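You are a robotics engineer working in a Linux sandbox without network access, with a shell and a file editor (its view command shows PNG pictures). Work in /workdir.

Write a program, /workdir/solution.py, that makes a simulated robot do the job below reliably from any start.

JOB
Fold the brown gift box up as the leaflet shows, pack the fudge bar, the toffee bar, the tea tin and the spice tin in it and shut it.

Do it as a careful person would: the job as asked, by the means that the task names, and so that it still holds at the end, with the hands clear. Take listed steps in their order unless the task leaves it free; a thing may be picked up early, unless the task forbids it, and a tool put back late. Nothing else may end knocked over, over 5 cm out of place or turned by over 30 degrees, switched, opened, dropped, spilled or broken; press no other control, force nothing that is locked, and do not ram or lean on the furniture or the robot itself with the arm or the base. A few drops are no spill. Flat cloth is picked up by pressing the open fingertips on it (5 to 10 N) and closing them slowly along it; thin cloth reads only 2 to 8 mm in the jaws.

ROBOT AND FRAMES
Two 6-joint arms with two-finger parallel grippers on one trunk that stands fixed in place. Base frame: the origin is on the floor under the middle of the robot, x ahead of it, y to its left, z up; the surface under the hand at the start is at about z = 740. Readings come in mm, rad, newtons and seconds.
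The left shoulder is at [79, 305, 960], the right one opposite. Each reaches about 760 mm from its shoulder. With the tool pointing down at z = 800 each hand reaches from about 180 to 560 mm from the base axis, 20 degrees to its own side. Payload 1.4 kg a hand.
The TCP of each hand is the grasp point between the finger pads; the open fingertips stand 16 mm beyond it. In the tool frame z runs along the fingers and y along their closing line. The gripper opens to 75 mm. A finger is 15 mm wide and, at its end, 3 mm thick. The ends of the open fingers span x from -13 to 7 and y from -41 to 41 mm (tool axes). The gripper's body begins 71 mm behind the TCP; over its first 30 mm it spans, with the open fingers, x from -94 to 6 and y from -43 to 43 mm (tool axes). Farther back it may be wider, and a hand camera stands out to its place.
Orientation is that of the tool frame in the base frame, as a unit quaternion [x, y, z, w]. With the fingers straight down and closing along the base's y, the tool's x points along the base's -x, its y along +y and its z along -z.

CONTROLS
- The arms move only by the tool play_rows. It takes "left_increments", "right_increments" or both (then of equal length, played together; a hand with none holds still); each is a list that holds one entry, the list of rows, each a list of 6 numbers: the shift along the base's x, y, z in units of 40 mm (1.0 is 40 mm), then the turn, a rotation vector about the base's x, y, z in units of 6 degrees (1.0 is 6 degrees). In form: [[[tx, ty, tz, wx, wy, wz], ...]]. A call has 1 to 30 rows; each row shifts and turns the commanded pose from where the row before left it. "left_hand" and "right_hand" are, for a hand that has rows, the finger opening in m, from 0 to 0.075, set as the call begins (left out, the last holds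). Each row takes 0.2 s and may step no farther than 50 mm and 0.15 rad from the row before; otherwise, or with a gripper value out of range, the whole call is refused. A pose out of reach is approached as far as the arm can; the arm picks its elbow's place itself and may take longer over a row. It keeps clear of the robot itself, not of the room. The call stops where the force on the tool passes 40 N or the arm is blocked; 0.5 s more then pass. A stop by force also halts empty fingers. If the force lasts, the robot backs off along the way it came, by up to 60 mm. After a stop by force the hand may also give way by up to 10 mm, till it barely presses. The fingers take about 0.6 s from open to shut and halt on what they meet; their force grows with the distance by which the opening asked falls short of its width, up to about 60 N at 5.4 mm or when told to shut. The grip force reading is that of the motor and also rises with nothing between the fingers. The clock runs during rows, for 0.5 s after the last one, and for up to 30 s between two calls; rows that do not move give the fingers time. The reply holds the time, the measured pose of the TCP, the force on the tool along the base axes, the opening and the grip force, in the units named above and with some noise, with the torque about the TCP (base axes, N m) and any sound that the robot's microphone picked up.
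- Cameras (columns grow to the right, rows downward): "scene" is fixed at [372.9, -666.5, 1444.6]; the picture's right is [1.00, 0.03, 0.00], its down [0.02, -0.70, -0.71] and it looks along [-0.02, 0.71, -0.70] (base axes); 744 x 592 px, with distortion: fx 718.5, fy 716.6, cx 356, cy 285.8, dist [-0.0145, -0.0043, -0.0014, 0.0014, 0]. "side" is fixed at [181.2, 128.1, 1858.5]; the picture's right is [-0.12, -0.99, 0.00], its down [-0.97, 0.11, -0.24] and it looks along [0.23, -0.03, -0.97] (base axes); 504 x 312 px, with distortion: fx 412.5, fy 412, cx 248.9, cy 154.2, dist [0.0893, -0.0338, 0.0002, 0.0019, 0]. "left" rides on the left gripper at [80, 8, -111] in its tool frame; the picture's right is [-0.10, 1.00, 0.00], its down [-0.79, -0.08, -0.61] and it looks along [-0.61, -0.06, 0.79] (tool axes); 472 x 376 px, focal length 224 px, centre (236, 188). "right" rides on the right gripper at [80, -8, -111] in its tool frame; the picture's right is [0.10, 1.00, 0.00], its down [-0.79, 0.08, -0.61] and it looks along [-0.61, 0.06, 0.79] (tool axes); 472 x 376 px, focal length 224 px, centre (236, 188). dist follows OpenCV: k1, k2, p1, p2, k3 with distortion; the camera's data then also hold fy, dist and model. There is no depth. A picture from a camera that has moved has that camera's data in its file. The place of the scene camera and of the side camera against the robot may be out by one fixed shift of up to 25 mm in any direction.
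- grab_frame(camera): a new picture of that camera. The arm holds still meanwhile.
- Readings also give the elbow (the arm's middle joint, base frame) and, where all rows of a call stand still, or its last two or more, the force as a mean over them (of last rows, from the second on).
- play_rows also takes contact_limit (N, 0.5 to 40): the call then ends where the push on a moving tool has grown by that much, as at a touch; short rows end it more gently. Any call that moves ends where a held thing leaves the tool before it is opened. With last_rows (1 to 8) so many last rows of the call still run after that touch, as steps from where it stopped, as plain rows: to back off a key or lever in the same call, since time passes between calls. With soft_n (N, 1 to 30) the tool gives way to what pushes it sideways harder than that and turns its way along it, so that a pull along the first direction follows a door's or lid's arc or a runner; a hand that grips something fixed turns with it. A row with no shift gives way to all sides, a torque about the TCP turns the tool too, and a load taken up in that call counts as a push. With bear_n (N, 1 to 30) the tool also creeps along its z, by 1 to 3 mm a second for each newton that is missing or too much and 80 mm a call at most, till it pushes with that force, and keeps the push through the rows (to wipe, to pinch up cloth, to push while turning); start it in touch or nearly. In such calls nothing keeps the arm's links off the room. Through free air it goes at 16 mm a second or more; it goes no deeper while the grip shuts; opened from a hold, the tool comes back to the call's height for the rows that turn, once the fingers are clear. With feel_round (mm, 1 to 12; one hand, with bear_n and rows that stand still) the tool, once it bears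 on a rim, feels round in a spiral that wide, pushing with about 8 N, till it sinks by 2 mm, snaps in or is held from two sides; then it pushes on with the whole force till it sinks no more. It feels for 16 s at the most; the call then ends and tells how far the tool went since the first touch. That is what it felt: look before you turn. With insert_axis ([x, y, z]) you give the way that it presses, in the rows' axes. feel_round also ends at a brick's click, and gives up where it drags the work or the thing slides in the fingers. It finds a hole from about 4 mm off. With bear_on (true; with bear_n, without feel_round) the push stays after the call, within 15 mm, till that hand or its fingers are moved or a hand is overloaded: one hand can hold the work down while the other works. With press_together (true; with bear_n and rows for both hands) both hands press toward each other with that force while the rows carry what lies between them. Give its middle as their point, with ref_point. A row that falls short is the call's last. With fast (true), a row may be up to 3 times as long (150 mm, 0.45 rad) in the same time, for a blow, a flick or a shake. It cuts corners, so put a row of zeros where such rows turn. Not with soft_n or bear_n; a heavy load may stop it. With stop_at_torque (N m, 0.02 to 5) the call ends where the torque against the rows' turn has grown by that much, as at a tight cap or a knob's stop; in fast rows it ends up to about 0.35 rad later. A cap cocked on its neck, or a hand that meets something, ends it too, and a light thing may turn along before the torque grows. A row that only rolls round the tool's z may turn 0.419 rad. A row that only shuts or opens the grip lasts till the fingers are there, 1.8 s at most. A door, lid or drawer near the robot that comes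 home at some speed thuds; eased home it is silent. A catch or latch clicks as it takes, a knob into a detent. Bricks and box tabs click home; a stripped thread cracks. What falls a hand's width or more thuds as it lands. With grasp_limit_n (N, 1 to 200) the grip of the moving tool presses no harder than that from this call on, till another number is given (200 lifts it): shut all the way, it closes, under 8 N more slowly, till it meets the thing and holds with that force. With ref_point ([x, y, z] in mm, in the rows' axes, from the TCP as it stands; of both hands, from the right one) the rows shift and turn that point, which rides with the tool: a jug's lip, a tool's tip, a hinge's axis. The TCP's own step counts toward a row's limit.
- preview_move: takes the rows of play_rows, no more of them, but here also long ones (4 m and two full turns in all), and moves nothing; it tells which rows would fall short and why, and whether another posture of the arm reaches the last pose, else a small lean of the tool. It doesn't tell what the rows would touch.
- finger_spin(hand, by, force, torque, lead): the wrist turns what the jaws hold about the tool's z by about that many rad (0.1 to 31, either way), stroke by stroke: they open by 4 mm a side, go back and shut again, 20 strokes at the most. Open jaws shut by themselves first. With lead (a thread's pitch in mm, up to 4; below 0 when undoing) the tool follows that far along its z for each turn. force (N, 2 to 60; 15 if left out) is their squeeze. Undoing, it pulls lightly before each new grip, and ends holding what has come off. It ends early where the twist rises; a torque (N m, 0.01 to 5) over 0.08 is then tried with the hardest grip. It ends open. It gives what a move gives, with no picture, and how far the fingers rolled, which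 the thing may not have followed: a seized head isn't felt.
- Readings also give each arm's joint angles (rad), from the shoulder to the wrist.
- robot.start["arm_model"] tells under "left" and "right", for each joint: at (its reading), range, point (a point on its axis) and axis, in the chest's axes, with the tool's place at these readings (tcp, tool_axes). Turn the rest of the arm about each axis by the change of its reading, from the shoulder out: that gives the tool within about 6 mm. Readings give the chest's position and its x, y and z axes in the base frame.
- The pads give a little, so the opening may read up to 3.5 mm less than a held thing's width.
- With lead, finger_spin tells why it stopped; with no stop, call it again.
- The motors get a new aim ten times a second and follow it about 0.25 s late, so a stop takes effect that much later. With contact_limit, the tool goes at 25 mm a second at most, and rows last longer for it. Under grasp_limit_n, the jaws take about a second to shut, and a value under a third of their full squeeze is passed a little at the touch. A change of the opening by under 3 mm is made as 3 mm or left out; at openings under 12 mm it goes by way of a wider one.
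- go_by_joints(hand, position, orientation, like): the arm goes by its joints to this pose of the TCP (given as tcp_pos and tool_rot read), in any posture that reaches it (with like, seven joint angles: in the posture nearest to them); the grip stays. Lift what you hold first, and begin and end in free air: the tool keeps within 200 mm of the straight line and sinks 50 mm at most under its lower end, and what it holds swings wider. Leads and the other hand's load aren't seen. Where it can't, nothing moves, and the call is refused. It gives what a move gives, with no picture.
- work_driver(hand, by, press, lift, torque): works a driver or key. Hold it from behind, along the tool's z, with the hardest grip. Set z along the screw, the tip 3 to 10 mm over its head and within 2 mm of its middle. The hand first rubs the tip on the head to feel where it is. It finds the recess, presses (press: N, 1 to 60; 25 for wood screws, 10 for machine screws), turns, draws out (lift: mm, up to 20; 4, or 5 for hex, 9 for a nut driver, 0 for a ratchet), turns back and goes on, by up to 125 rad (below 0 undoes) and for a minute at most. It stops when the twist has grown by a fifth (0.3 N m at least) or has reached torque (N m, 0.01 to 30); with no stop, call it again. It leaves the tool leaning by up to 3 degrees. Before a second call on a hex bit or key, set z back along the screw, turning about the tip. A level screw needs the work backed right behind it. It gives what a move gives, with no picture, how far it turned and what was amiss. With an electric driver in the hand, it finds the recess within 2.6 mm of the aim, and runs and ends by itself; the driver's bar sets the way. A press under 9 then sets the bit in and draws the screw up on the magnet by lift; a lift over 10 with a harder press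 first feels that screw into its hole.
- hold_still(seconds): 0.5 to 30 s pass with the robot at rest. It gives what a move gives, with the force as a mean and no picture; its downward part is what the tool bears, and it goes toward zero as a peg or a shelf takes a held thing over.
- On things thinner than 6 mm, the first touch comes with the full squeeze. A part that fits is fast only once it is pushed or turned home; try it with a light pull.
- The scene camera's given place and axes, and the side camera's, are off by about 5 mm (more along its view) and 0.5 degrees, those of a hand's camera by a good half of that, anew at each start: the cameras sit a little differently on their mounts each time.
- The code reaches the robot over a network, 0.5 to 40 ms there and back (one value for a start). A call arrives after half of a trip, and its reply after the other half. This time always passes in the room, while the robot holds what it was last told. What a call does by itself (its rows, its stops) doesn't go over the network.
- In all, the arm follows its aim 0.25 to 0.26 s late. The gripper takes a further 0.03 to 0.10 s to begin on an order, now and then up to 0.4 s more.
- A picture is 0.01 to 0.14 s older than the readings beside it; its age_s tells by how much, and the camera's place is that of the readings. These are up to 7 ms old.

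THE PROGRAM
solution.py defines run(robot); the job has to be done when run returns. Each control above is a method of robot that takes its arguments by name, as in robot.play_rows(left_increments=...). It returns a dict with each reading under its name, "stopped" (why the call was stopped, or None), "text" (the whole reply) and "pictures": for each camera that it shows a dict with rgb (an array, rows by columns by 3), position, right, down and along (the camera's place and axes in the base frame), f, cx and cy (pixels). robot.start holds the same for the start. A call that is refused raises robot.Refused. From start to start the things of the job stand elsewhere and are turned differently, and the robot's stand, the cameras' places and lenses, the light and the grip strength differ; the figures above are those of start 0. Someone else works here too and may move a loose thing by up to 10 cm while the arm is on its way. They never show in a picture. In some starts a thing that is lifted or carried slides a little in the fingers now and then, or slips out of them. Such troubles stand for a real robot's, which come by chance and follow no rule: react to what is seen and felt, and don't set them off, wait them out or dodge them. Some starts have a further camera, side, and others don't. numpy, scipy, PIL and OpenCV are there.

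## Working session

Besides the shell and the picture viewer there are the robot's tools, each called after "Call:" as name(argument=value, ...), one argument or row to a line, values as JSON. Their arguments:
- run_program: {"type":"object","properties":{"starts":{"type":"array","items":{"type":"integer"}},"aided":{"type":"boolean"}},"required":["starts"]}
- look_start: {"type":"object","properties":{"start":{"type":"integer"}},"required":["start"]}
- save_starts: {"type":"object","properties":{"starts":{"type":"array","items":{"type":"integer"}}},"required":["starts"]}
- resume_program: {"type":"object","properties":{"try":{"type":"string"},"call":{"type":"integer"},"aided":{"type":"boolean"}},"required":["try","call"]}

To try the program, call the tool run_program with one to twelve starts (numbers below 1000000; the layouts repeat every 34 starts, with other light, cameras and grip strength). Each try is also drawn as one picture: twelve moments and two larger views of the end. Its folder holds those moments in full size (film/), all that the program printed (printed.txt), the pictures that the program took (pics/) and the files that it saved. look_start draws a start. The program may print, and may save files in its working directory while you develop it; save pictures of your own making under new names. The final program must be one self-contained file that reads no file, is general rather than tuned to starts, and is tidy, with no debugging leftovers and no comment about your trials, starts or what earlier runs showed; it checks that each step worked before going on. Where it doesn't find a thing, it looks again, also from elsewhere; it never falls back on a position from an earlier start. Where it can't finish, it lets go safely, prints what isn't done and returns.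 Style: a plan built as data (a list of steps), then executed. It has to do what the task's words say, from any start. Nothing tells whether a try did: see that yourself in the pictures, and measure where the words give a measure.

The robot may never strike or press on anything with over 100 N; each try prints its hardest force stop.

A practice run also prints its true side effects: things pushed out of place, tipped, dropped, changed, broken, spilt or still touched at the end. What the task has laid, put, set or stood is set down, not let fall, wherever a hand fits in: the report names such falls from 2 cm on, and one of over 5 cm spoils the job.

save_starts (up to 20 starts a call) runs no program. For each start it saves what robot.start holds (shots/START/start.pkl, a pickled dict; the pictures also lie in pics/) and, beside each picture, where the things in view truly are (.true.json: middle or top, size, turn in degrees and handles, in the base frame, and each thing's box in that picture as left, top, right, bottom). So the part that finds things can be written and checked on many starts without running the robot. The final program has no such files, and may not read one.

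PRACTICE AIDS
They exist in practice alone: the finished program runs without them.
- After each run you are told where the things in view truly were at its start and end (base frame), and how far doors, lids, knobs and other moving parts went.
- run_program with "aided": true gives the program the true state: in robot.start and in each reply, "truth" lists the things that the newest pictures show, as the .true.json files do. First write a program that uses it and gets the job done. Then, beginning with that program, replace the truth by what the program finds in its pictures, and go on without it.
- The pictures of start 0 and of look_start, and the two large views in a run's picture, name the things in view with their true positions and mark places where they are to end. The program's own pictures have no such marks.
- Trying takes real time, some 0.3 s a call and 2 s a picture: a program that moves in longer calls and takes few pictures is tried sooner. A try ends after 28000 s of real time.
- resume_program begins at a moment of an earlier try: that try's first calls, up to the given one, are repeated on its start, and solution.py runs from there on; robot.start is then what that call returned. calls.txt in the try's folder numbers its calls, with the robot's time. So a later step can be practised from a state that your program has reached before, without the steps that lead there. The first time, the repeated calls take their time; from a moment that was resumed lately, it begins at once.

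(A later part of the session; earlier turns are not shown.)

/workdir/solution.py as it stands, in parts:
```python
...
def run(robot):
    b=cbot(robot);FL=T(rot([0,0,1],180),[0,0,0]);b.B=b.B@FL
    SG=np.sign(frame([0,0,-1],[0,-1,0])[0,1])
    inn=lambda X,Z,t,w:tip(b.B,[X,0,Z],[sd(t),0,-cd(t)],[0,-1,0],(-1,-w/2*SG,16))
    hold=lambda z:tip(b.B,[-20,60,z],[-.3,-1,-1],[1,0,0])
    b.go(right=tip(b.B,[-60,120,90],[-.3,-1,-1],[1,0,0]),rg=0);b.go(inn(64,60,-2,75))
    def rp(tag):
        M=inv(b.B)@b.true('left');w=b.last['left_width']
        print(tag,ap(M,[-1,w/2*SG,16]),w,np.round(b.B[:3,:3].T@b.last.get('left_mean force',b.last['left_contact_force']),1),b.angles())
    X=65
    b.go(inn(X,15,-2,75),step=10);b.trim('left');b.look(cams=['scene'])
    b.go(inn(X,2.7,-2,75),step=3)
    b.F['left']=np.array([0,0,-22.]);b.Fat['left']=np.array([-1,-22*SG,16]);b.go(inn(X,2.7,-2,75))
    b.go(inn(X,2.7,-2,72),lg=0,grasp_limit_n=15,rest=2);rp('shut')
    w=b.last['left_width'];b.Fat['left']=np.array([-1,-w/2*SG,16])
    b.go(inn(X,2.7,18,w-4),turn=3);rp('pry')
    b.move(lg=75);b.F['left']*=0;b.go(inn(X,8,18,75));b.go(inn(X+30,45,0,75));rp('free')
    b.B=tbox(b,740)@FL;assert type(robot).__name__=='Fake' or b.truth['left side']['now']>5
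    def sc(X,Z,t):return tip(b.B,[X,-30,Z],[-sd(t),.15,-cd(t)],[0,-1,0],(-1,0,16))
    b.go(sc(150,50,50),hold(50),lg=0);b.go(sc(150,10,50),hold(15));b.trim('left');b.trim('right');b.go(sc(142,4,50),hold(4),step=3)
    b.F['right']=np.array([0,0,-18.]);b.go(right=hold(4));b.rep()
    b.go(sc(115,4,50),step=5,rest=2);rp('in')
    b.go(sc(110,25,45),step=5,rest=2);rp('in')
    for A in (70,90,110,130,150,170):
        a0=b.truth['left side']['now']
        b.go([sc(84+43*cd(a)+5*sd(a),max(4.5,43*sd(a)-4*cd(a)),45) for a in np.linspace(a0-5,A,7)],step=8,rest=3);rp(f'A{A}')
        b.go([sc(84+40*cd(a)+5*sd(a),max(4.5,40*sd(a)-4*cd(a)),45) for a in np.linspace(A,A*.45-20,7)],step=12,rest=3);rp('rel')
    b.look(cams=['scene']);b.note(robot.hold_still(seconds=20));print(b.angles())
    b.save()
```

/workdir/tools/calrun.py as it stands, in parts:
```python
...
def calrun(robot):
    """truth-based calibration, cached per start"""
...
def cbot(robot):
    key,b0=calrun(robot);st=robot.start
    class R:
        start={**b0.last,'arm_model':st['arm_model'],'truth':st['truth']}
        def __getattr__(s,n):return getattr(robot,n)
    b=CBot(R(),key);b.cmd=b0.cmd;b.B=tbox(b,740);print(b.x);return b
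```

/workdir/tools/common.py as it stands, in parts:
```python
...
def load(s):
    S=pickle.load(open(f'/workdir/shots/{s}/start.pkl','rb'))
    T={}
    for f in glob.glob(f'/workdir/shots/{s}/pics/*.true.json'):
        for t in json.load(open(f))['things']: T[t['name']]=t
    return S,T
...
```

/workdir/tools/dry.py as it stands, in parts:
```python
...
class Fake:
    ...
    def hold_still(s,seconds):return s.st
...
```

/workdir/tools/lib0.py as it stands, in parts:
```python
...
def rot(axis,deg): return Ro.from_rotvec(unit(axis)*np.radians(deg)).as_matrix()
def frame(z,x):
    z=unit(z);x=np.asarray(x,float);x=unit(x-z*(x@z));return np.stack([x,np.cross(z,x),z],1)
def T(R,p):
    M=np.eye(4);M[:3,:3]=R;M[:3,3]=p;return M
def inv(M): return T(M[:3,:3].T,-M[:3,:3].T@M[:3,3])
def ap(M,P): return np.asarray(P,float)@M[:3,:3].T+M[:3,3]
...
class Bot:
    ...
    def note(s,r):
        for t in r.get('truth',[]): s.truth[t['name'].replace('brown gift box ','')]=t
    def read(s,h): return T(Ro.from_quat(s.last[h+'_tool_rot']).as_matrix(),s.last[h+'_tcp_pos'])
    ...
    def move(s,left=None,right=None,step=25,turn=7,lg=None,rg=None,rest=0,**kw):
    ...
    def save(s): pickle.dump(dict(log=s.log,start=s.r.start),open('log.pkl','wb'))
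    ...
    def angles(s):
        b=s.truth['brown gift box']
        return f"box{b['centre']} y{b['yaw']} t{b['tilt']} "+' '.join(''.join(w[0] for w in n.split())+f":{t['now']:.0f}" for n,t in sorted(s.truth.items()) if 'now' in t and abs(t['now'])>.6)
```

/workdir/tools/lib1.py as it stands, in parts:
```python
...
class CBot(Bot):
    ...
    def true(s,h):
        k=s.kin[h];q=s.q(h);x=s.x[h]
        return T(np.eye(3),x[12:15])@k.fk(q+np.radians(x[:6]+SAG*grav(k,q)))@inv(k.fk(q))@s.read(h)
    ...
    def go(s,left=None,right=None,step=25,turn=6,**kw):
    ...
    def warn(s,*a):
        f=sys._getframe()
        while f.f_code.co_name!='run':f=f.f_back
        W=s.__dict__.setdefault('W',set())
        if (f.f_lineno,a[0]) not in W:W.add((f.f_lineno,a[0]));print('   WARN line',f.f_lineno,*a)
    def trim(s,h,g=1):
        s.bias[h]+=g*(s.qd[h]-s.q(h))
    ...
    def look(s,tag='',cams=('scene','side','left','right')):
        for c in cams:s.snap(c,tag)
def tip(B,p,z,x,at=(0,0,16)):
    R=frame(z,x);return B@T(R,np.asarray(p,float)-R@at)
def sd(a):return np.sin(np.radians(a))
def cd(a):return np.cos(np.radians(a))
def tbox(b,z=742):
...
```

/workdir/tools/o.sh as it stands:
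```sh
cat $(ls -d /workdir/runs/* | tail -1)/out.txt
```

Call:
run_program(
  starts=[13],
  aided=true,
)

```text
start 13: the program ran to its end; ended at 143 s after 66 calls; force stops 0; side effects: giftbox is still touched; picture: runs/022_start13/film.png
truly, at the start (base frame, mm): brown gift box middle [456.0, 40.0, 741.0], turned -44.0 degrees; fudge bar middle [650.0, 379.0, 751.0], turned 25.0 degrees; brown gift box inside top [457.0, 41.0, 743.0], turned -44.0 degrees; toffee bar middle [365.0, -286.0, 751.0], turned 74.0 degrees; tea tin middle [437.0, 303.0, 751.0], turned -140.0 degrees; spice tin middle [550.0, -225.0, 751.0], turned 171.0 degrees; brown gift box inner wall middle [343.0, -77.0, 741.0], turned to -0.0 degrees (shut 90.0, open 0.0); brown gift box wall top middle [363.0, -57.0, 741.0], turned to -0.0 degrees (shut 90.0, open 0.0); brown gift box front wall middle [383.0, -36.0, 741.0], turned to -0.0 degrees (shut 90.0, open 0.0); brown gift box right front ear middle [462.0, -112.0, 741.0], turned to -0.0 degrees (shut 90.0, open 0.0); brown gift box left front ear middle [304.0, 40.0, 741.0], turned to -0.0 degrees (shut 90.0, open 0.0); brown gift box left side middle [377.0, 116.0, 741.0], turned to -0.0 degrees (shut 90.0, open 0.0); brown gift box right side middle [535.0, -36.0, 741.0], turned to -0.0 degrees (shut 90.0, open 0.0); brown gift box left back ear middle [449.0, 191.0, 741.0], turned to 0.0 degrees (shut 90.0, open 0.0); brown gift box back wall middle [528.0, 115.0, 741.0], turned to -0.0 degrees (shut 90.0, open 0.0); brown gift box left lid wing middle [528.0, 258.0, 741.0], turned to 0.0 degrees (shut 90.0, open 0.0)
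truly, at the end (base frame, mm): brown gift box middle [455.0, 41.0, 741.0], turned -44.0 degrees; fudge bar middle [650.0, 379.0, 751.0], turned 25.0 degrees; brown gift box inside top [456.0, 43.0, 743.0], turned -44.0 degrees; toffee bar middle [365.0, -286.0, 751.0], turned 74.0 degrees; tea tin middle [437.0, 303.0, 751.0], turned -140.0 degrees; spice tin middle [550.0, -225.0, 751.0], turned 171.0 degrees; brown gift box front wall middle [382.0, -34.0, 742.0], turned to 0.0 degrees (shut 90.0, open 0.0); brown gift box left side middle [377.0, 118.0, 744.0], turned to 4.9 degrees (shut 90.0, open 0.0); brown gift box wall top middle [362.0, -54.0, 742.0], turned to -0.0 degrees (shut 90.0, open 0.0); brown gift box left back ear middle [450.0, 192.0, 744.0], turned to 0.0 degrees (shut 90.0, open 0.0); brown gift box inner wall middle [342.0, -75.0, 742.0], turned to -0.0 degrees (shut 90.0, open 0.0); brown gift box right front ear middle [460.0, -110.0, 742.0], turned to 0.1 degrees (shut 90.0, open 0.0); brown gift box right side middle [534.0, -35.0, 741.0], turned to 0.0 degrees (shut 90.0, open 0.0); brown gift box left front ear middle [304.0, 42.0, 744.0], turned to 0.0 degrees (shut 90.0, open 0.0); brown gift box back wall middle [528.0, 116.0, 741.0], turned to -0.0 degrees (shut 90.0, open 0.0); brown gift box left lid wing middle [529.0, 259.0, 742.0], turned to 0.0 degrees (shut 90.0, open 0.0)
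truly, parts that move: brown gift box inner wall turns from 90 (shut) to 0 (open) degrees: -0 at the start, -0 to -0 on the way, -0 at the end; brown gift box wall top turns from 90 (shut) to 0 (open) degrees: -0 at the start, -0 to -0 on the way, -0 at the end; brown gift box front wall turns from 90 (shut) to 0 (open) degrees: -0 at the start, -0 to -0 on the way, 0 at the end; brown gift box right front ear turns from 90 (shut) to 0 (open) degrees: -0 at the start, -0 to 0.1 on the way, 0.1 at the end; brown gift box left front ear turns from 90 (shut) to 0 (open) degrees: -0 at the start, -0 to -0 on the way, 0 at the end; brown gift box left side turns from 90 (shut) to 0 (open) degrees: -0 at the start, -0 to 13.9 on the way, 4.9 at the end; brown gift box right side turns from 90 (shut) to 0 (open) degrees: -0 at the start, -0 to -0 on the way, 0 at the end; brown gift box left back ear turns from 90 (shut) to 0 (open) degrees: 0 at the start, 0 to 0 on the way, 0 at the end
left 222 295; left 365 482; left 295 500; left 242 493; left 276 368; left 150 247; left 132 225; left 159 240; right 299 505; right 319 503; right 323 420; right 296 481; right 329 525; right 321 432; right 285 349; right 327 472;
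```

```bash
cd /workdir && sh tools/o.sh | head -30
```

```text
{'left': array([-0.5, -0.5, -0.3,  0.9,  0.7, -4. ,  2.3,  3.5, -0.1,  0.1, -0.3, -0.5,  3.5, -4.6, -1.3]), 'right': array([ 0.3, -1.7,  0.5,  3.1,  0.9, -1.6,  1.4,  2.8,  1.3, -0.1,  0.3,  0.1, 15.5,  2. , -6.1])}
shut [136.7   3.4  -2.4] 66.2 [ 3.2  0.9 20.2] box[455.0, 40.0, 741.0] y-44.0 t0 
pry [122.1   2.7  16.7] 53.4 [ 3.2  0.9 19.2] box[455.0, 40.0, 741.0] y-44.0 t0 ls:6
free [169.9  -0.7  45. ] 75.0 [-4.6  1.4 -1.4] box[454.0, 41.0, 742.0] y-44.0 t0 ls:6
74  l e[-0.2 -0.8 -0.3] F[ 1 -1  2] w0 r e[ 3.4  2.5 -5.4] F[ 1  4 19] w0 box[454.0, 41.0, 741.0] y-44.0 t0 ls:6
in [132.2 -29.5   1. ] 0.0 [17.7  1.7 12.6] box[454.0, 41.0, 741.0] y-44.0 t0 ls:7
in [131.3 -30.    8.3] 0.0 [ 4.3 -1.  -4.3] box[455.0, 41.0, 741.0] y-44.0 t0 ls:14
A70 [103.5 -31.   40.7] 0.0 [ 0.7 -0.7 -3. ] box[455.0, 41.0, 741.0] y-44.0 t0 ls:8
rel [124.3 -28.6   6.6] 0.0 [-1.   0.5  3.2] box[455.0, 41.0, 741.0] y-44.0 t0 ls:3
A90 [ 90.5 -30.5  42.1] 0.0 [2.4 0.5 1.8] box[455.0, 41.0, 741.0] y-44.0 t0 ls:5
rel [125.6 -28.3   8.3] 0.0 [-0.9  0.8  2.6] box[455.0, 41.0, 741.0] y-44.0 t0 ls:5
A110 [ 75.1 -29.8  42.6] 0.0 [2.8 0.5 1.5] box[455.0, 41.0, 741.0] y-44.0 t0 ls:5
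rel [125.5 -28.3  14.2] 0.0 [-0.7  0.4  2.6] box[455.0, 41.0, 741.0] y-44.0 t0 ls:5
A130 [ 58.6 -31.2  37.5] 0.0 [2.9 0.  1.8] box[455.0, 41.0, 741.0] y-44.0 t0 ls:5
rel [120.5 -28.5  20.4] 0.0 [-0.7  1.1  1. ] box[455.0, 41.0, 741.0] y-44.0 t0 ls:5
A150 [ 49.3 -30.4  24.7] 0.0 [2.6 0.5 2.6] box[455.0, 41.0, 741.0] y-44.0 t0 ls:5
rel [117.4 -27.1  25.2] 0.0 [-0.4  0.4  2.7] box[455.0, 41.0, 741.0] y-44.0 t0 ls:5
A170 [ 43.5 -30.5  11.6] 0.0 [2.3 0.1 2.2] box[455.0, 41.0, 741.0] y-44.0 t0 ls:5
rel [110.6 -30.   30.5] 0.0 [-0.8  0.6  2. ] box[455.0, 41.0, 741.0] y-44.0 t0 ls:5
box[455.0, 41.0, 741.0] y-44.0 t0 ls:5
```

```bash
cd /workdir && python - <<'E'
s=open('solution.py').read()
a=s.index("    b.go(inn(X,2.7,-2,72)");e=s.index("    b.B=tbox(b,740)@FL")
s=s[:a]+"""    for r0,r in((-2,13),(0,26)):
        b.go(inn(X,2.7,r0,75),turn=5)
        b.go(inn(X,2.7,r0,72),lg=0,grasp_limit_n=18 if r<20 else 12,rest=2);rp('shut')
        w=b.last['left_width'];b.Fat['left']=np.array([-1,-w/2*SG,16])
        b.go(inn(X,2.7,r,w-r/4),turn=3);rp('pry');b.move(lg=75)
    b.F['left']*=0;b.go(inn(X,8,r,75));b.go(inn(X+30,45,0,75));rp('free')
"""+s[e:]
s=s.replace("['now']>5","['now']>10").replace("sc(142,4,50)","sc(142,6,50)").replace("sc(115,4,50)","sc(115,6,50)")
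open('solution.py','w').write(s)
E
python tools/dry.py 13 | tail -n 3 | cut -c1-100
```

```text
(no output)
```

Call:
run_program(
  starts=[13],
  aided=true,
)

```text
start 13: the program ran to its end; ended at 101 s after 36 calls; force stops 0; side effects: giftbox is still touched; picture: runs/023_start13/film.png
truly, at the start (base frame, mm): brown gift box middle [456.0, 40.0, 741.0], turned -44.0 degrees; fudge bar middle [650.0, 379.0, 751.0], turned 25.0 degrees; brown gift box inside top [457.0, 41.0, 743.0], turned -44.0 degrees; toffee bar middle [365.0, -286.0, 751.0], turned 74.0 degrees; tea tin middle [437.0, 303.0, 751.0], turned -140.0 degrees; spice tin middle [550.0, -225.0, 751.0], turned 171.0 degrees; brown gift box inner wall middle [343.0, -77.0, 741.0], turned to -0.0 degrees (shut 90.0, open 0.0); brown gift box wall top middle [363.0, -57.0, 741.0], turned to -0.0 degrees (shut 90.0, open 0.0); brown gift box front wall middle [383.0, -36.0, 741.0], turned to -0.0 degrees (shut 90.0, open 0.0); brown gift box right front ear middle [462.0, -112.0, 741.0], turned to -0.0 degrees (shut 90.0, open 0.0); brown gift box left front ear middle [304.0, 40.0, 741.0], turned to -0.0 degrees (shut 90.0, open 0.0); brown gift box left side middle [377.0, 116.0, 741.0], turned to -0.0 degrees (shut 90.0, open 0.0); brown gift box right side middle [535.0, -36.0, 741.0], turned to -0.0 degrees (shut 90.0, open 0.0); brown gift box left back ear middle [449.0, 191.0, 741.0], turned to 0.0 degrees (shut 90.0, open 0.0); brown gift box back wall middle [528.0, 115.0, 741.0], turned to -0.0 degrees (shut 90.0, open 0.0); brown gift box left lid wing middle [528.0, 258.0, 741.0], turned to 0.0 degrees (shut 90.0, open 0.0)
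truly, at the end (base frame, mm): brown gift box middle [454.0, 41.0, 741.0], turned -44.0 degrees; fudge bar middle [650.0, 379.0, 751.0], turned 25.0 degrees; brown gift box inside top [455.0, 43.0, 743.0], turned -44.0 degrees; toffee bar middle [365.0, -286.0, 751.0], turned 74.0 degrees; tea tin middle [437.0, 303.0, 751.0], turned -140.0 degrees; spice tin middle [550.0, -225.0, 751.0], turned 171.0 degrees; brown gift box front wall middle [380.0, -34.0, 742.0], turned to 0.0 degrees (shut 90.0, open 0.0); brown gift box left side middle [375.0, 118.0, 746.0], turned to 9.0 degrees (shut 90.0, open 0.0); brown gift box wall top middle [360.0, -54.0, 742.0], turned to -0.0 degrees (shut 90.0, open 0.0); brown gift box left back ear middle [448.0, 192.0, 746.0], turned to 0.0 degrees (shut 90.0, open 0.0); brown gift box inner wall middle [340.0, -75.0, 742.0], turned to -0.0 degrees (shut 90.0, open 0.0); brown gift box right front ear middle [459.0, -110.0, 742.0], turned to 0.0 degrees (shut 90.0, open 0.0); brown gift box right side middle [532.0, -35.0, 742.0], turned to 0.0 degrees (shut 90.0, open 0.0); brown gift box left front ear middle [302.0, 42.0, 746.0], turned to 0.0 degrees (shut 90.0, open 0.0); brown gift box back wall middle [527.0, 117.0, 741.0], turned to -0.0 degrees (shut 90.0, open 0.0); brown gift box left lid wing middle [527.0, 259.0, 742.0], turned to 0.0 degrees (shut 90.0, open 0.0)
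truly, parts that move: brown gift box inner wall turns from 90 (shut) to 0 (open) degrees: -0 at the start, -0 to -0 on the way, -0 at the end; brown gift box wall top turns from 90 (shut) to 0 (open) degrees: -0 at the start, -0 to -0 on the way, -0 at the end; brown gift box front wall turns from 90 (shut) to 0 (open) degrees: -0 at the start, -0 to -0 on the way, 0 at the end; brown gift box right front ear turns from 90 (shut) to 0 (open) degrees: -0 at the start, -0 to -0 on the way, 0 at the end; brown gift box left front ear turns from 90 (shut) to 0 (open) degrees: -0 at the start, -0 to -0 on the way, 0 at the end; brown gift box left side turns from 90 (shut) to 0 (open) degrees: -0 at the start, -0 to 24.5 on the way, 9 at the end; brown gift box right side turns from 90 (shut) to 0 (open) degrees: -0 at the start, -0 to -0 on the way, 0 at the end; brown gift box left back ear turns from 90 (shut) to 0 (open) degrees: 0 at the start, 0 to 0 on the way, 0 at the end
```

```bash
cd /workdir && sh tools/o.sh | tail -n +2 | head -30
```

```text
shut [136.6   2.3  -2.4] 67.2 [ 3.2  2.  20.6] box[455.0, 40.0, 741.0] y-44.0 t0 
pry [129.2   3.3  14.7] 62.4 [ 2.6  1.6 20.5] box[455.0, 40.0, 741.0] y-44.0 t0 ls:4
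shut [136.6   2.6   0.4] 64.2 [ 2.   1.3 19.8] box[455.0, 40.0, 741.0] y-44.0 t0 ls:4
pry [99.5  3.2 11.6] 28.4 [-3.6  0.4 14.8] box[453.0, 41.0, 741.0] y-44.0 t0 ls:12
free [170.    0.4  46.6] 74.8 [-4.9 -0.4 -0.8] box[453.0, 41.0, 742.0] y-44.0 t0 ls:12
33  l e[ 1.  -1.6  0. ] F[ 1 -1  2] w0 r e[ 2.5  3.5 -6. ] F[ 2  2 17] w0 box[453.0, 42.0, 741.0] y-44.0 t0 ls:12
in [127.3 -29.8   0.4] 0.0 [10.3 -0.2  9.8] box[453.0, 41.0, 741.0] y-44.0 t0 ls:12
in [125.4 -29.8  13.4] 0.0 [ 1.8 -0.9 -5.8] box[453.0, 41.0, 741.0] y-44.0 t0 ls:24
A70 [106.  -29.1  38.5] 0.0 [ 0.7 -0.8 -2.3] box[453.0, 41.0, 741.0] y-44.0 t0 ls:14
rel [124.8 -30.    7.8] 0.0 [-1.   0.6  3.6] box[453.0, 41.0, 741.0] y-44.0 t0 ls:6
A90 [ 92.1 -27.7  41.3] 0.0 [2.5 0.1 1.8] box[453.0, 41.0, 741.0] y-44.0 t0 ls:9
rel [125.8 -28.6   9.6] 0.0 [-1.   0.4  3. ] box[453.0, 41.0, 741.0] y-44.0 t0 ls:8
A110 [ 77.4 -29.9  40.3] 0.0 [3.  0.4 1.7] box[453.0, 41.0, 741.0] y-44.0 t0 ls:9
rel [126.5 -27.4  13.5] 0.0 [-0.4  0.3  2.8] box[453.0, 41.0, 741.0] y-44.0 t0 ls:9
A130 [ 60.5 -29.9  36.7] 0.0 [2.7 0.2 1.9] box[453.0, 41.0, 741.0] y-44.0 t0 ls:9
rel [124.3 -27.9  19.3] 0.0 [-0.6  0.5  2.6] box[453.0, 41.0, 741.0] y-44.0 t0 ls:9
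A150 [ 52.9 -29.9  23.2] 0.0 [ 2.4 -0.2  2.4] box[453.0, 41.0, 741.0] y-44.0 t0 ls:9
rel [119.5 -27.7  23.9] 0.0 [-1.1  0.6  2.2] box[453.0, 41.0, 741.0] y-44.0 t0 ls:9
A170 [ 46.4 -28.9  10.9] 0.0 [1.9 0.  2.3] box[454.0, 41.0, 741.0] y-44.0 t0 ls:9
rel [116.  -27.5  28.1] 0.0 [-0.8  0.3  2.4] box[454.0, 41.0, 741.0] y-44.0 t0 ls:9
box[454.0, 41.0, 741.0] y-44.0 t0 ls:9
```

```bash
cd /workdir
cat > solution.py <<'E'
import sys; sys.path.insert(0,'/workdir/tools')
from calrun import *
def run(robot):
    b=cbot(robot);FL=T(rot([0,0,1],180),[0,0,0]);b.B=b.B@FL;fake=type(robot).__name__=='Fake'
    SG=np.sign(frame([0,0,-1],[0,-1,0])[0,1])
    inn=lambda X,Z,t,w:tip(b.B,[X,0,Z],[sd(t),0,-cd(t)],[0,-1,0],(-1,-w/2*SG,16))
    b.go(right=T(frame([0,0,-1],[-1,0,0]),[330,-330,950]));b.go(inn(68,60,-2,75))
    def rp(tag):
        M=inv(b.B)@b.true('left');w=b.last['left_width']
        print(tag,ap(M,[-1,w/2*SG,16]),w,b.last['left_grip_force'],np.round(b.B[:3,:3].T@b.last.get('left_mean force',b.last['left_contact_force']),1),b.angles())
    X=70
    b.go(inn(X,15,-3,75),step=10);b.trim('left');b.look(cams=['scene'])
    b.go(inn(X,2.7,-3,75),step=3)
    b.F['left']=np.array([0,0,-22.]);b.Fat['left']=np.array([-1,-18*SG,16])
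    for r0,r in((-3,16),(-4,32)):
        b.Fat['left']=np.array([-1,-18*SG,16]);b.go(inn(X,2.7,r0,75),turn=5)
        b.go(inn(X,2.7,r0,68),lg=0,grasp_limit_n=15,rest=3);rp('shut')
        w=b.last['left_width'];b.Fat['left']=np.array([-1,-w/2*SG,16])
        for t in range(8,r+1,8):b.go(inn(X,2.7,t,b.last['left_width']-1),turn=2);rp('pry')
        b.move(lg=75)
    b.F['left']*=0;b.go(inn(X,6,r,75));b.go(inn(X,8,0,75));b.trim('left');rp('free')
    b.B=tbox(b,740)@FL;assert fake or b.truth['left side']['now']>12
    for k in range(2):
        b.go(inn(112-k*8,4,0,0),step=8)
        b.go([inn(112-k*8,4,0,0)]*2+[inn(105,15,0,0),inn(95,28-k*8,0,0),inn(84,36-k*14,0,0)],lg=0,grasp_limit_n=200,rest=2);rp('pinch');b.look(cams=['scene'])
        if k==0:b.move(lg=75);b.go(inn(100,30,0,0));rp('rel');b.B=tbox(b,740)@FL
    for A in(105,120,135,150):
        P=lambda a:inn(84+22*cd(a),22*sd(a)+1,a-90,0)
        b.go([P(a) for a in np.linspace(90,A,5)],turn=4,rest=2);rp(A)
        b.go([P(a) for a in np.linspace(A,90,5)])
        b.move(lg=75,rest=2);rp('rel');b.note(robot.hold_still(seconds=4));print(b.angles());b.move(lg=0)
    b.move(lg=75);b.look(cams=['scene']);b.note(robot.hold_still(seconds=20));print(b.angles())
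    b.save()
E
python tools/dry.py 13 | tail -n 3 | cut -c1-100
```

```text
   WARN line 29 unreachable left 29 [ 39.   72.   44.2  87.5  92.  -90.6]
   WARN line 30 unreachable left 29 [ 39.   72.   44.2  87.5  92.  -90.6]
```

```bash
cd /workdir && sed -i 's/^    for A in(105,120,135,150):/    b.B=b.B@T(rot([0,0,1],-25),[120,20,0]);b.go(inn(84,24,0,0),step=12)\n    for A in(105,120,135,150):/' solution.py && python tools/dry.py 13 | tail -n 3 | cut -c1-100; sed -i 's/\[sd(t),0,-cd(t)\],\[0,-1,0\]/[sd(t),0,-cd(t)],[0,1,0]/; s/frame(\[0,0,-1\],\[0,-1,0\])/frame([0,0,-1],[0,1,0])/' solution.py; echo; python tools/dry.py 13 | tail -n 3 | cut -c1-100
```

```text
   WARN line 30 unreachable left 41 [  29.9   15.9  138.1   25.2   89.3 -114. ]
   WARN line 31 unreachable left 15 [  36.3   27.   123.5   41.5   97.4 -114. ]


   WARN line 30 unreachable left 30 [ 34.6  71.5  61.8  87.8 116.2  71.1]
   WARN line 31 unreachable left 147 [ 35.7  85.6  34.4  87.5 118.   75.6]
```

```bash
cd /workdir/tools && cat > reach.py <<'E'
from lib1 import *
from common import load
S,_=load(0);k=Kin(S['arm_model']['left'],np.array(S['chest position']));print(np.degrees(k.rng).T, k.pt.round(), k.ax.round(2), np.degrees(k.at))
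for sx in(1,-1):
  print('x sign',sx,'az(deg, tip pointing dir rel. radial)');print('    ',*[f'{a:4d}' for a in range(-180,181,20)])
  for rho in(200,250,300,350,400,450,500):
    o=[]
    for az in range(-180,181,20):
        d=np.array([cd(az),sd(az),0]);x=np.cross([0,0,1],d)*sx;q=k.at.copy();q[0]=0;q[5]=0;best=-1
        for t in range(0,76,5):
            G=tip(np.eye(4),[60+rho,300,750],d*sd(t)-[0,0,cd(t)],x);q,e=k.ik(G,q,60)
            if e>1:break
            best=t
        o.append(best)
    print(rho,'',*[f'{a:4d}' for a in o])
E
python reach.py
```

```text
[[-148.  -88.    2.  -88.    2. -118.]
 [ 173.  118.  175.   88.  178.  118.]] [[  60.  300.  919.]
 [  79.  305.  960.]
 [ 110.  314. 1222.]
 [ 352.  382. 1192.]
 [ 390.  392. 1118.]
 [ 352.  382. 1083.]] [[ 0.   0.  -1. ]
 [-0.3  1.   0. ]
 [-0.3  1.   0. ]
 [-0.3  1.   0. ]
 [ 1.   0.3  0. ]
 [ 0.  -0.   1. ]] [-15.7   7.  103.5  69.4  90.6 -16.4]
x sign 1 az(deg, tip pointing dir rel. radial)
     -180 -160 -140 -120 -100  -80  -60  -40  -20    0   20   40   60   80  100  120  140  160  180
200    60   60   -1   -1   -1   -1   -1   -1   20   20   35   75   75   75   75   70   65   60   60
250    50   50   -1   -1   -1   -1   -1   -1   30   35   60   75   75   75   70   60   55   50   50
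300    40   45   -1   -1   -1   -1   -1   -1   50   50   60   75   75   75   65   55   45   40   40
350    30   35   -1   -1   -1   -1   -1   -1   55   55   65   75   75   75   60   45   35   30   30
400    25   25   -1   -1   -1   -1   -1   -1   60   60   70   75   75   75   50   35   25   25   25
450    15   20   -1   -1   -1   -1   -1   -1   65   65   75   75   75   65   30   15   15   15   15
500     5   10   -1   -1   -1   -1   -1   -1   70   70   75   75   -1   -1   -1   -1    0    0    5
x sign -1 az(deg, tip pointing dir rel. radial)
     -180 -160 -140 -120 -100  -80  -60  -40  -20    0   20   40   60   80  100  120  140  160  180
200    60   60   65   70   75   75   75   75   35   20   20   -1   -1   -1   -1   -1   -1   60   60
250    50   50   55   60   70   75   75   75   60   35   30   -1   -1   -1   -1   -1   -1   50   50
300    40   40   45   55   65   75   75   75   60   50   50   -1   -1   -1   -1   -1   -1   45   40
350    30   30   35   45   60   75   75   75   65   55   55   -1   -1   -1   -1   -1   -1   35   30
400    25   25   25   35   50   75   75   75   70   60   60   -1   -1   -1   -1   -1   -1   25   25
450    15   15   15   15   30   65   75   75   75   65   65   -1   -1   -1   -1   -1   -1   20   15
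500     5    0    0   -1   -1   -1   -1   75   75   70   70   -1   -1   -1   -1   -1   -1   10    5
```

```bash
cd /workdir
sed -i 's/\[sd(t),0,-cd(t)\],\[0,1,0\]/[sd(t),0,-cd(t)],[0,-1,0]/; s/frame(\[0,0,-1\],\[0,1,0\])/frame([0,0,-1],[0,-1,0])/' solution.py && sed -i 's/b.B=b.B@T(rot(\[0,0,1\],-25),\[120,20,0\]);b.go(inn(84,24,0,0),step=12)/b.B=T(b.B[:3,:3]@rot([0,0,1],-75),[320,120,740])@T(np.eye(3),[-84,0,0]);b.go(inn(84,24,0,0),step=12,turn=4)/' solution.py && python tools/dry.py 13 | tail -n 3 | cut -c1-100
```

```text
   WARN line 30 body left motor 0
   WARN line 31 body left motor 0
```

```bash
cd /workdir && sed -i 's/\[sd(t),0,-cd(t)\],\[0,-1,0\]/[sd(t),0,-cd(t)],[0,1,0]/; s/frame(\[0,0,-1\],\[0,-1,0\])/frame([0,0,-1],[0,1,0])/' solution.py; python tools/dry.py 13 | tail -n 3 | cut -c1-100
```

```text
   WARN line 30 body left cam 16
   WARN line 31 body left cam 16
```

Call:
run_program(
  starts=[13],
  aided=true,
)

```text
start 13: the program crashed; ended at 31 s after 19 calls; force stops 3, the hardest at 48 N; side effects: giftbox is still touched; picture: runs/024_start13/film.png
truly, at the start (base frame, mm): brown gift box middle [456.0, 40.0, 741.0], turned -44.0 degrees; fudge bar middle [650.0, 379.0, 751.0], turned 25.0 degrees; brown gift box inside top [457.0, 41.0, 743.0], turned -44.0 degrees; toffee bar middle [365.0, -286.0, 751.0], turned 74.0 degrees; tea tin middle [437.0, 303.0, 751.0], turned -140.0 degrees; spice tin middle [550.0, -225.0, 751.0], turned 171.0 degrees; brown gift box inner wall middle [343.0, -77.0, 741.0], turned to -0.0 degrees (shut 90.0, open 0.0); brown gift box wall top middle [363.0, -57.0, 741.0], turned to -0.0 degrees (shut 90.0, open 0.0); brown gift box front wall middle [383.0, -36.0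, 741.0], turned to -0.0 degrees (shut 90.0, open 0.0); brown gift box right front ear middle [462.0, -112.0, 741.0], turned to -0.0 degrees (shut 90.0, open 0.0); brown gift box left front ear middle [304.0, 40.0, 741.0], turned to -0.0 degrees (shut 90.0, open 0.0); brown gift box left side middle [377.0, 116.0, 741.0], turned to -0.0 degrees (shut 90.0, open 0.0); brown gift box right side middle [535.0, -36.0, 741.0], turned to -0.0 degrees (shut 90.0, open 0.0); brown gift box left back ear middle [449.0, 191.0, 741.0], turned to 0.0 degrees (shut 90.0, open 0.0); brown gift box back wall middle [528.0, 115.0, 741.0], turned to -0.0 degrees (shut 90.0, open 0.0); brown gift box left lid wing middle [528.0, 258.0, 741.0], turned to 0.0 degrees (shut 90.0, open 0.0)
truly, at the end (base frame, mm): brown gift box middle [506.0, -3.0, 741.0], turned -40.0 degrees; fudge bar middle [650.0, 379.0, 751.0], turned 25.0 degrees; brown gift box inside top [507.0, -2.0, 743.0], turned -40.0 degrees; toffee bar middle [365.0, -286.0, 751.0], turned 74.0 degrees; tea tin middle [437.0, 303.0, 751.0], turned -140.0 degrees; spice tin middle [550.0, -225.0, 751.0], turned 171.0 degrees; brown gift box left side middle [422.0, 67.0, 744.0], turned to 6.6 degrees (shut 90.0, open 0.0); brown gift box left back ear middle [489.0, 147.0, 744.0], turned to 0.0 degrees (shut 90.0, open 0.0); brown gift box back wall middle [573.0, 77.0, 742.0], turned to -0.0 degrees (shut 90.0, open 0.0); brown gift box left front ear middle [355.0, -14.0, 744.0], turned to -0.0 degrees (shut 90.0, open 0.0); brown gift box front wall middle [439.0, -84.0, 742.0], turned to 0.0 degrees (shut 90.0, open 0.0); brown gift box wall top middle [421.0, -106.0, 742.0], turned to -0.0 degrees (shut 90.0, open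 0.0); brown gift box left lid wing middle [563.0, 219.0, 742.0], turned to 0.0 degrees (shut 90.0, open 0.0); brown gift box right side middle [590.0, -74.0, 742.0], turned to 0.0 degrees (shut 90.0, open 0.0); brown gift box lid middle [637.0, 154.0, 742.0], turned to -0.0 degrees (shut 90.0, open 0.0); brown gift box inner wall middle [402.0, -128.0, 742.0], turned to 0.0 degrees (shut 90.0, open 0.0)
truly, parts that move: brown gift box inner wall turns from 90 (shut) to 0 (open) degrees: -0 at the start, -0 to -0 on the way, 0 at the end; brown gift box wall top turns from 90 (shut) to 0 (open) degrees: -0 at the start, -0 to -0 on the way, -0 at the end; brown gift box front wall turns from 90 (shut) to 0 (open) degrees: -0 at the start, -0 to -0 on the way, 0 at the end; brown gift box right front ear turns from 90 (shut) to 0 (open) degrees: -0 at the start, -0 to -0 on the way, 0 at the end; brown gift box left front ear turns from 90 (shut) to 0 (open) degrees: -0 at the start, -0 to -0 on the way, -0 at the end; brown gift box left side turns from 90 (shut) to 0 (open) degrees: -0 at the start, -0 to 23 on the way, 6.6 at the end; brown gift box right side turns from 90 (shut) to 0 (open) degrees: -0 at the start, -0 to -0 on the way, 0 at the end; brown gift box left back ear turns from 90 (shut) to 0 (open) degrees: 0 at the start, 0 to 0 on the way, 0 at the end
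Traceback (most recent call last):
  File "solution.py", line 21, in run
    b.F['left']*=0;b.go(inn(X,6,r,75));b.go(inn(X,8,0,75));b.trim('left');rp('free')
                                       ~~~~^^^^^^^^^^^^^^^
  File "/workdir/tools/lib1.py", line 76, in go
    r=s.move(**out,step=49,turn=8.5,**kw);s.hist.append((dict(s.qc),dict(s.qd),{k:v for k,v in r.items() if k!='truth'}));pickle.dump(s.hist,open('hist.pkl','wb'));return r
  File "/workdir/tools/lib0.py", line 71, in move
    if 'out of reach' in s.last['text']: s.save();raise SystemError('short')
                                                  ^^^^^^^^^^^^^^^^^^^^^^^^^^
SystemError: short
```

```bash
cd /workdir && sh tools/o.sh | tail -n +2 | head -40
```

```text
shut [137.2   0.2  -4.1] 57.8 10.0 [ 1.3  0.2 19.4] box[455.0, 40.0, 741.0] y-44.0 t0 
pry [134.7   0.8   7.4] 57.2 14.4 [ 2.3  1.1 19.4] box[455.0, 40.0, 741.0] y-44.0 t0 ls:13
pry [131.1   1.   15.3] 56.4 10.0 [ 3.6  0.4 20. ] box[455.0, 40.0, 741.0] y-44.0 t0 ls:23
shut [139.6   0.6  -4.1] 55.2 7.9 [ 3.2  0.2 21. ] box[453.0, 42.0, 741.0] y-44.0 t0 ls:5
pry [136.2   0.6   8.2] 54.0 10.6 [ 4.8  0.6 19.4] box[453.0, 42.0, 741.0] y-44.0 t0 ls:21
pry [95.4 -2.9 -0.8] 0.4 0.1 [-2.7  0.2 13.2] box[451.0, 45.0, 742.0] y-45.0 t0 ls:8
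pry [92.4 -0.8 -2.1] 0.0 0.1 [ 5.1  0.9 18.3] box[451.0, 45.0, 742.0] y-45.0 t0 ls:7
   WARN line 19 unreachable left 34 [29.  78.2 34.4 87.5 96.4 80.4]
   ! ['stopped in row 2 (left hand): the force on the tool passed its limit at 45 N (the readings are from after the stop); the commanded pose is now the measured one']
   STOP stopped in row 2 (left hand): the force on the tool passed its limit at 45 N (the readings are from after the stop); the commanded pose is now the measured one
pry [89.6 -1.6  2.6] 0.4 0.2 [0.5 0.1 2.2] box[455.0, 42.0, 742.0] y-45.0 t0 ls:7
   WARN line 21 unreachable left 140 [28.8 87.4 10.  87.2 97.4 80.8]
   ! ['stopped in row 9 (left hand): the force on the tool passed its limit at 48 N (the readings are from after the stop); the commanded pose is now the measured one']
   STOP stopped in row 9 (left hand): the force on the tool passed its limit at 48 N (the readings are from after the stop); the commanded pose is now the measured one
   ! ["left hand out of reach, approached as far as the arm can: row 5 (row 5: the arm can't take that pose from this posture; short by 8.0 mm and 0.017 rad)", 'stopped in row 5 (left hand): the force on the tool passed its limit at 45 N (the readings are from after the stop); the commanded pose is now the measured one']
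```

```bash
cd /workdir
python - <<'E'
s=open('tools/lib1.py').read()
s=s.replace("print('   WARN line',f.f_lineno,*a)","print('   WARN line',f.f_lineno,*a)\n        if a[0]=='unreachable' and not sys.argv[0].endswith('dry.py'): s.save();raise SystemError('unreachable')")
open('tools/lib1.py','w').write(s)
E
cat > solution.py <<'E'
import sys; sys.path.insert(0,'/workdir/tools')
from calrun import *
def run(robot):
    b=cbot(robot);fake=type(robot).__name__=='Fake';h='right'
    SG=np.sign(frame([0,0,-1],[0,1,0])[0,1])
    inn=lambda X,Z,t,w:tip(b.B,[X,20,Z],[sd(t),0,-cd(t)],[0,1,0],(-1,-w/2*SG,16))
    go=lambda P,**k:b.go(right=P,**k)
    b.go(T(frame([0,0,-1],[-1,0,0]),[330,330,950]));go(inn(68,60,-2,75))
    def rp(tag):
        M=inv(b.B)@b.true(h);w=b.last[h+'_width']
        print(tag,ap(M,[-1,w/2*SG,16]),w,b.last[h+'_grip_force'],np.round(b.B[:3,:3].T@b.last.get(h+'_mean force',b.last[h+'_contact_force']),1),b.angles())
    X=65
    go(inn(X,15,-2.5,75),step=10);b.trim(h);b.look(cams=['scene'])
    go(inn(X,2.7,-2.5,75),step=3)
    b.F[h]=np.array([0,0,-25.])
    for r0,r,f in((-2.5,16,28),(0,32,36)):
        b.Fat[h]=np.array([-1,-f*SG,16]);go(inn(X,2.7,r0,75),turn=5)
        go(inn(X,2.7,r0,71),rg=0,grasp_limit_n=12,rest=2);rp('shut')
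        w=b.last[h+'_width'];b.Fat[h]=np.array([-1,-w/2*SG,16])
        for t in range(8,r+1,8):go(inn(X,2.7,t,b.last[h+'_width']-2),turn=2.7);rp('pry')
        b.Fat[h]=np.array([-1,-37*SG,16]);go(inn(X,2.7,r,75),rg=75)
    b.F[h]*=0;go(inn(X,6,r,75));go(inn(X,8,0,75));b.trim(h);rp('free')
    b.B=tbox(b,740);assert fake or b.truth['right side']['now']>12
    for k in range(2):
        go(inn(112-k*8,4,0,0),step=8)
        go([inn(112-k*8,4,0,0)]*2+[inn(105,15,0,0),inn(95,28-k*8,0,0),inn(84,36-k*14,0,0)],rg=0,grasp_limit_n=200,rest=2);rp('pinch');b.look(cams=['scene'])
        if k==0:b.move(rg=75);go(inn(100,30,0,0));rp('rel');b.B=tbox(b,740)
    b.B=tbox(b,740)
    for A in(105,120,135,150):
        P=lambda a:inn(84+22*cd(a),22*sd(a)+1,a-90,0)
        go([P(a) for a in np.linspace(90,A,5)],turn=4,rest=2);rp(A)
        go([P(a) for a in np.linspace(A,90,5)])
        b.move(rg=75,rest=2);rp('rel');b.note(robot.hold_still(seconds=4));print(b.angles());b.move(rg=0)
    b.move(rg=75);b.look(cams=['scene']);b.note(robot.hold_still(seconds=20));print(b.angles())
    b.save()
E
python tools/dry.py 23 | tail -n 3 | cut -c1-100
```

```text
left 99 99; left 99 99; left 99 99; left 99 99; left 99 99; left 99 99; right 99 99; right 99 99; ri
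   WARN line 32 unreachable right 77 [ 16.5  92.4  19.5  88.1  37.6 -42.1]
```

Call:
run_program(
  starts=[23],
  aided=true,
)

```text
start 23: the program crashed; ended at 117 s after 73 calls; force stops 0; side effects: giftbox right side is still touched; picture: runs/025_start23/film.png
truly, at the start (base frame, mm): brown gift box middle [448.0, -107.0, 741.0], turned 131.0 degrees; fudge bar middle [370.0, 169.0, 751.0], turned -172.0 degrees; brown gift box inside top [447.0, -108.0, 743.0], turned 131.0 degrees; toffee bar middle [633.0, -474.0, 751.0], turned 67.0 degrees; tea tin middle [560.0, 312.0, 751.0], turned -5.0 degrees; spice tin middle [479.0, -371.0, 751.0], turned -34.0 degrees; brown gift box left lid wing middle [356.0, -318.0, 741.0], turned to 0.0 degrees (shut 90.0, open 0.0); brown gift box lid flap middle [222.0, -303.0, 741.0], turned to 0.0 degrees (shut 90.0, open 0.0); brown gift box lid middle [294.0, -241.0, 741.0], turned to 0.0 degrees (shut 90.0, open 0.0); brown gift box left back ear middle [441.0, -258.0, 741.0], turned to 0.0 degrees (shut 90.0, open 0.0)
truly, at the end (base frame, mm): brown gift box middle [474.0, -130.0, 742.0], turned 130.0 degrees; fudge bar middle [370.0, 169.0, 751.0], turned -172.0 degrees; brown gift box inside top [473.0, -132.0, 744.0], turned 130.0 degrees; toffee bar middle [633.0, -474.0, 751.0], turned 67.0 degrees; tea tin middle [560.0, 312.0, 751.0], turned -5.0 degrees; spice tin middle [479.0, -371.0, 751.0], turned -34.0 degrees; brown gift box right side middle [420.0, -66.0, 769.0], turned to 89.9 degrees (shut 90.0, open 0.0); brown gift box right back ear middle [340.0, -133.0, 768.0], turned to -0.7 degrees (shut 90.0, open 0.0); brown gift box back wall middle [394.0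, -198.0, 742.0], turned to 0.2 degrees (shut 90.0, open 0.0); brown gift box right front ear middle [500.0, 2.0, 769.0], turned to -0.7 degrees (shut 90.0, open 0.0); brown gift box front wall middle [554.0, -63.0, 743.0], turned to 0.0 degrees (shut 90.0, open 0.0); brown gift box wall top middle [576.0, -44.0, 743.0], turned to 0.0 degrees (shut 90.0, open 0.0); brown gift box right lid wing middle [252.0, -189.0, 743.0], turned to 0.0 degrees (shut 90.0, open 0.0); brown gift box left side middle [545.0, -214.0, 742.0], turned to 0.9 degrees (shut 90.0, open 0.0); brown gift box lid middle [318.0, -262.0, 742.0], turned to 0.0 degrees (shut 90.0, open 0.0); brown gift box inner wall middle [598.0, -26.0, 743.0], turned to 0.0 degrees (shut 90.0, open 0.0)
truly, parts that move: brown gift box left lid wing turns from 90 (shut) to 0 (open) degrees: 0 at the start, 0 to 0 on the way, 0 at the end; brown gift box lid flap turns from 90 (shut) to 0 (open) degrees: 0 at the start, 0 to 0 on the way, 0 at the end; brown gift box lid turns from 90 (shut) to 0 (open) degrees: 0 at the start, -0.1 to 0.2 on the way, 0 at the end; brown gift box left back ear turns from 90 (shut) to 0 (open) degrees: 0 at the start, 0 to 0.7 on the way, 0.7 at the end; brown gift box back wall turns from 90 (shut) to 0 (open) degrees: -0 at the start, -0 to 0.7 on the way, 0.2 at the end; brown gift box right lid wing turns from 90 (shut) to 0 (open) degrees: 0 at the start, 0 to 0 on the way, 0 at the end; brown gift box left side turns from 90 (shut) to 0 (open) degrees: -0 at the start, -0 to 1.4 on the way, 0.9 at the end; brown gift box right back ear turns from 90 (shut) to 0 (open) degrees: 0 at the start, -0.7 to 0 on the way, -0.7 at the end
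left 211 287; left 174 292; left 301 385; left 332 450; left 203 423; left 239 444; right 173 261; right 204 294; right 219 275; right 176 286; right 244 289; right 239 291; right 176 292; right 178 260; Traceback (most recent call last):
  File "<frozen runpy>", line 203, in _run_module_as_main
  File "<frozen runpy>", line 88, in _run_code
  File "solution.py", line 31, in run
    go([P(a) for a in np.linspace(90,A,5)],turn=4,rest=2);rp(A)
    ~~^^^^^^^^^^^^^^^^^^^^^^^^^^^^^^^^^^^^^^^^^^^^^^^^^^^
  File "solution.py", line 7, in <lambda>
    go=lambda P,**k:b.go(right=P,**k)
                    ~~~~^^^^^^^^^^^^^
  File "/workdir/tools/lib1.py", line 67, in go
    out[h]+=[s.tocmd(h,interp(s.goal[h],G[h],(j+1)/k)) for j in range(k)];s.goal[h]=G[h]
             ~~~~~~~^^^^^^^^^^^^^^^^^^^^^^^^^^^^^^^^^^
  File "/workdir/tools/lib1.py", line 56, in tocmd
    if e>2: s.warn('unreachable',h,round(e),np.degrees(q))
            ~~~~~~^^^^^^^^^^^^^^^^^^^^^^^^^^^^^^^^^^^^^^^^
  File "/workdir/tools/lib1.py", line 82, in warn
    if a[0]=='unreachable' and not sys.argv[0].endswith('dry.py'): s.save();raise SystemError('unreachable')
                                                                            ^^^^^^^^^^^^^^^^^^^^^^^^^^^^^^^^
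SystemError: unreachable
```

```bash
cd /workdir && sh tools/o.sh | head -40
```

```text
{'left': array([-0.1, -1.3, -0.2,  2.4,  0.1,  2.2,  1.6,  3.9, -0.2,  0.2,  0.2, -0. , 10.9,  2.5, -7.4]), 'right': array([ 0.2, -1.6,  0.6, -0.1,  1.3, -0.1,  1.8,  1.1,  7.1,  0.1,  0.2, -0.1,  4. ,  4.3, -2.2])}
shut [136.4  21.2  -1.9] 69.7 10.5 [ 0.6  1.8 24.4] box[447.0, -106.0, 741.0] y131.0 t0 
pry [134.4  21.   10. ] 68.9 15.4 [ 2.1  3.1 21.3] box[447.0, -106.0, 741.0] y131.0 t0 rs:14
pry [130.9  21.1  19.1] 67.9 9.4 [ 3.8 -1.  21.7] box[447.0, -106.0, 741.0] y131.0 t0 rs:24
shut [136.3  21.7   1.1] 69.2 14.0 [ 0.7 -2.1 21.6] box[446.0, -105.0, 741.0] y131.0 t0 rs:8
pry [134.1  21.5  10.1] 68.3 9.0 [ 3.2  0.9 21.9] box[446.0, -105.0, 741.0] y131.0 t0 rs:20
pry [130.   21.4  18.8] 66.7 9.8 [ 1.7  0.7 23. ] box[446.0, -105.0, 741.0] y131.0 t0 rs:31
pry [122.7  21.1  25.1] 56.9 5.6 [ 0.8 -2.3 21.8] box[449.0, -108.0, 741.0] y131.0 t0 rs:38
pry [115.5  21.1  27.2] 47.0 15.4 [ 2.  -2.4 19.1] box[452.0, -112.0, 741.0] y131.0 t0 rs:40
free [140.8  20.1   7. ] 75.0 0.0 [-0.6 -4.1 -0.2] box[453.0, -114.0, 742.0] y131.0 t0 rs:16
pinch [80.  19.  43.9] 2.0 51.7 [ 0.8  2.8 -0.7] box[458.0, -117.0, 744.0] y131.0 t1 ls:1 rs:86
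rel [134.4  19.3  30.9] 75.0 0.1 [-1.  -0.5  1.5] box[469.0, -131.0, 742.0] y130.0 t0 ls:1 rs:42
pinch [81.8 22.4 20.3] 2.2 51.7 [ 0.8  1.  -1.6] box[471.0, -133.0, 748.0] y130.0 t3 ls:1 rs:85
105 [78.7 21.4 23.9] 2.2 51.8 [1.8 4.2 0.8] box[474.0, -136.0, 751.0] y130.0 t4 ls:1 rs:100
rel [117.6  23.5  20.4] 75.0 0.1 [-0.1 -0.1 -0.2] box[480.0, -147.0, 742.0] y130.0 t0 ls:1 rs:52
box[480.0, -147.0, 742.0] y130.0 t0 ls:1 rs:52
120 [70.1 20.5 27.9] 2.2 51.7 [2.6 5.4 2.6] box[474.0, -133.0, 742.0] y130.0 t0 ls:1 rs:119
rel [119.6  20.5  31.5] 75.0 0.1 [0.2 1.4 0. ] box[474.0, -136.0, 742.0] y130.0 t0 ls:1 rs:62
box[474.0, -136.0, 742.0] y130.0 t0 ls:1 rs:62
135 [67.7 20.  28. ] 2.0 52.0 [3.7 5.6 3.4] box[466.0, -126.0, 741.0] y130.0 t0 lbe:1 ls:1 rs:135
rel [124.9  20.3  38.9] 75.0 0.0 [ 0.4  1.9 -0.2] box[469.0, -127.0, 742.0] y130.0 t0 lbe:1 ls:1 rbe:-1 rfe:-1 rs:72
box[469.0, -127.0, 742.0] y130.0 t0 lbe:1 ls:1 rbe:-1 rfe:-1 rs:72
   WARN line 31 unreachable right 19 [ 13.7  83.3  34.6  88.5  43.1 -38.6]
```

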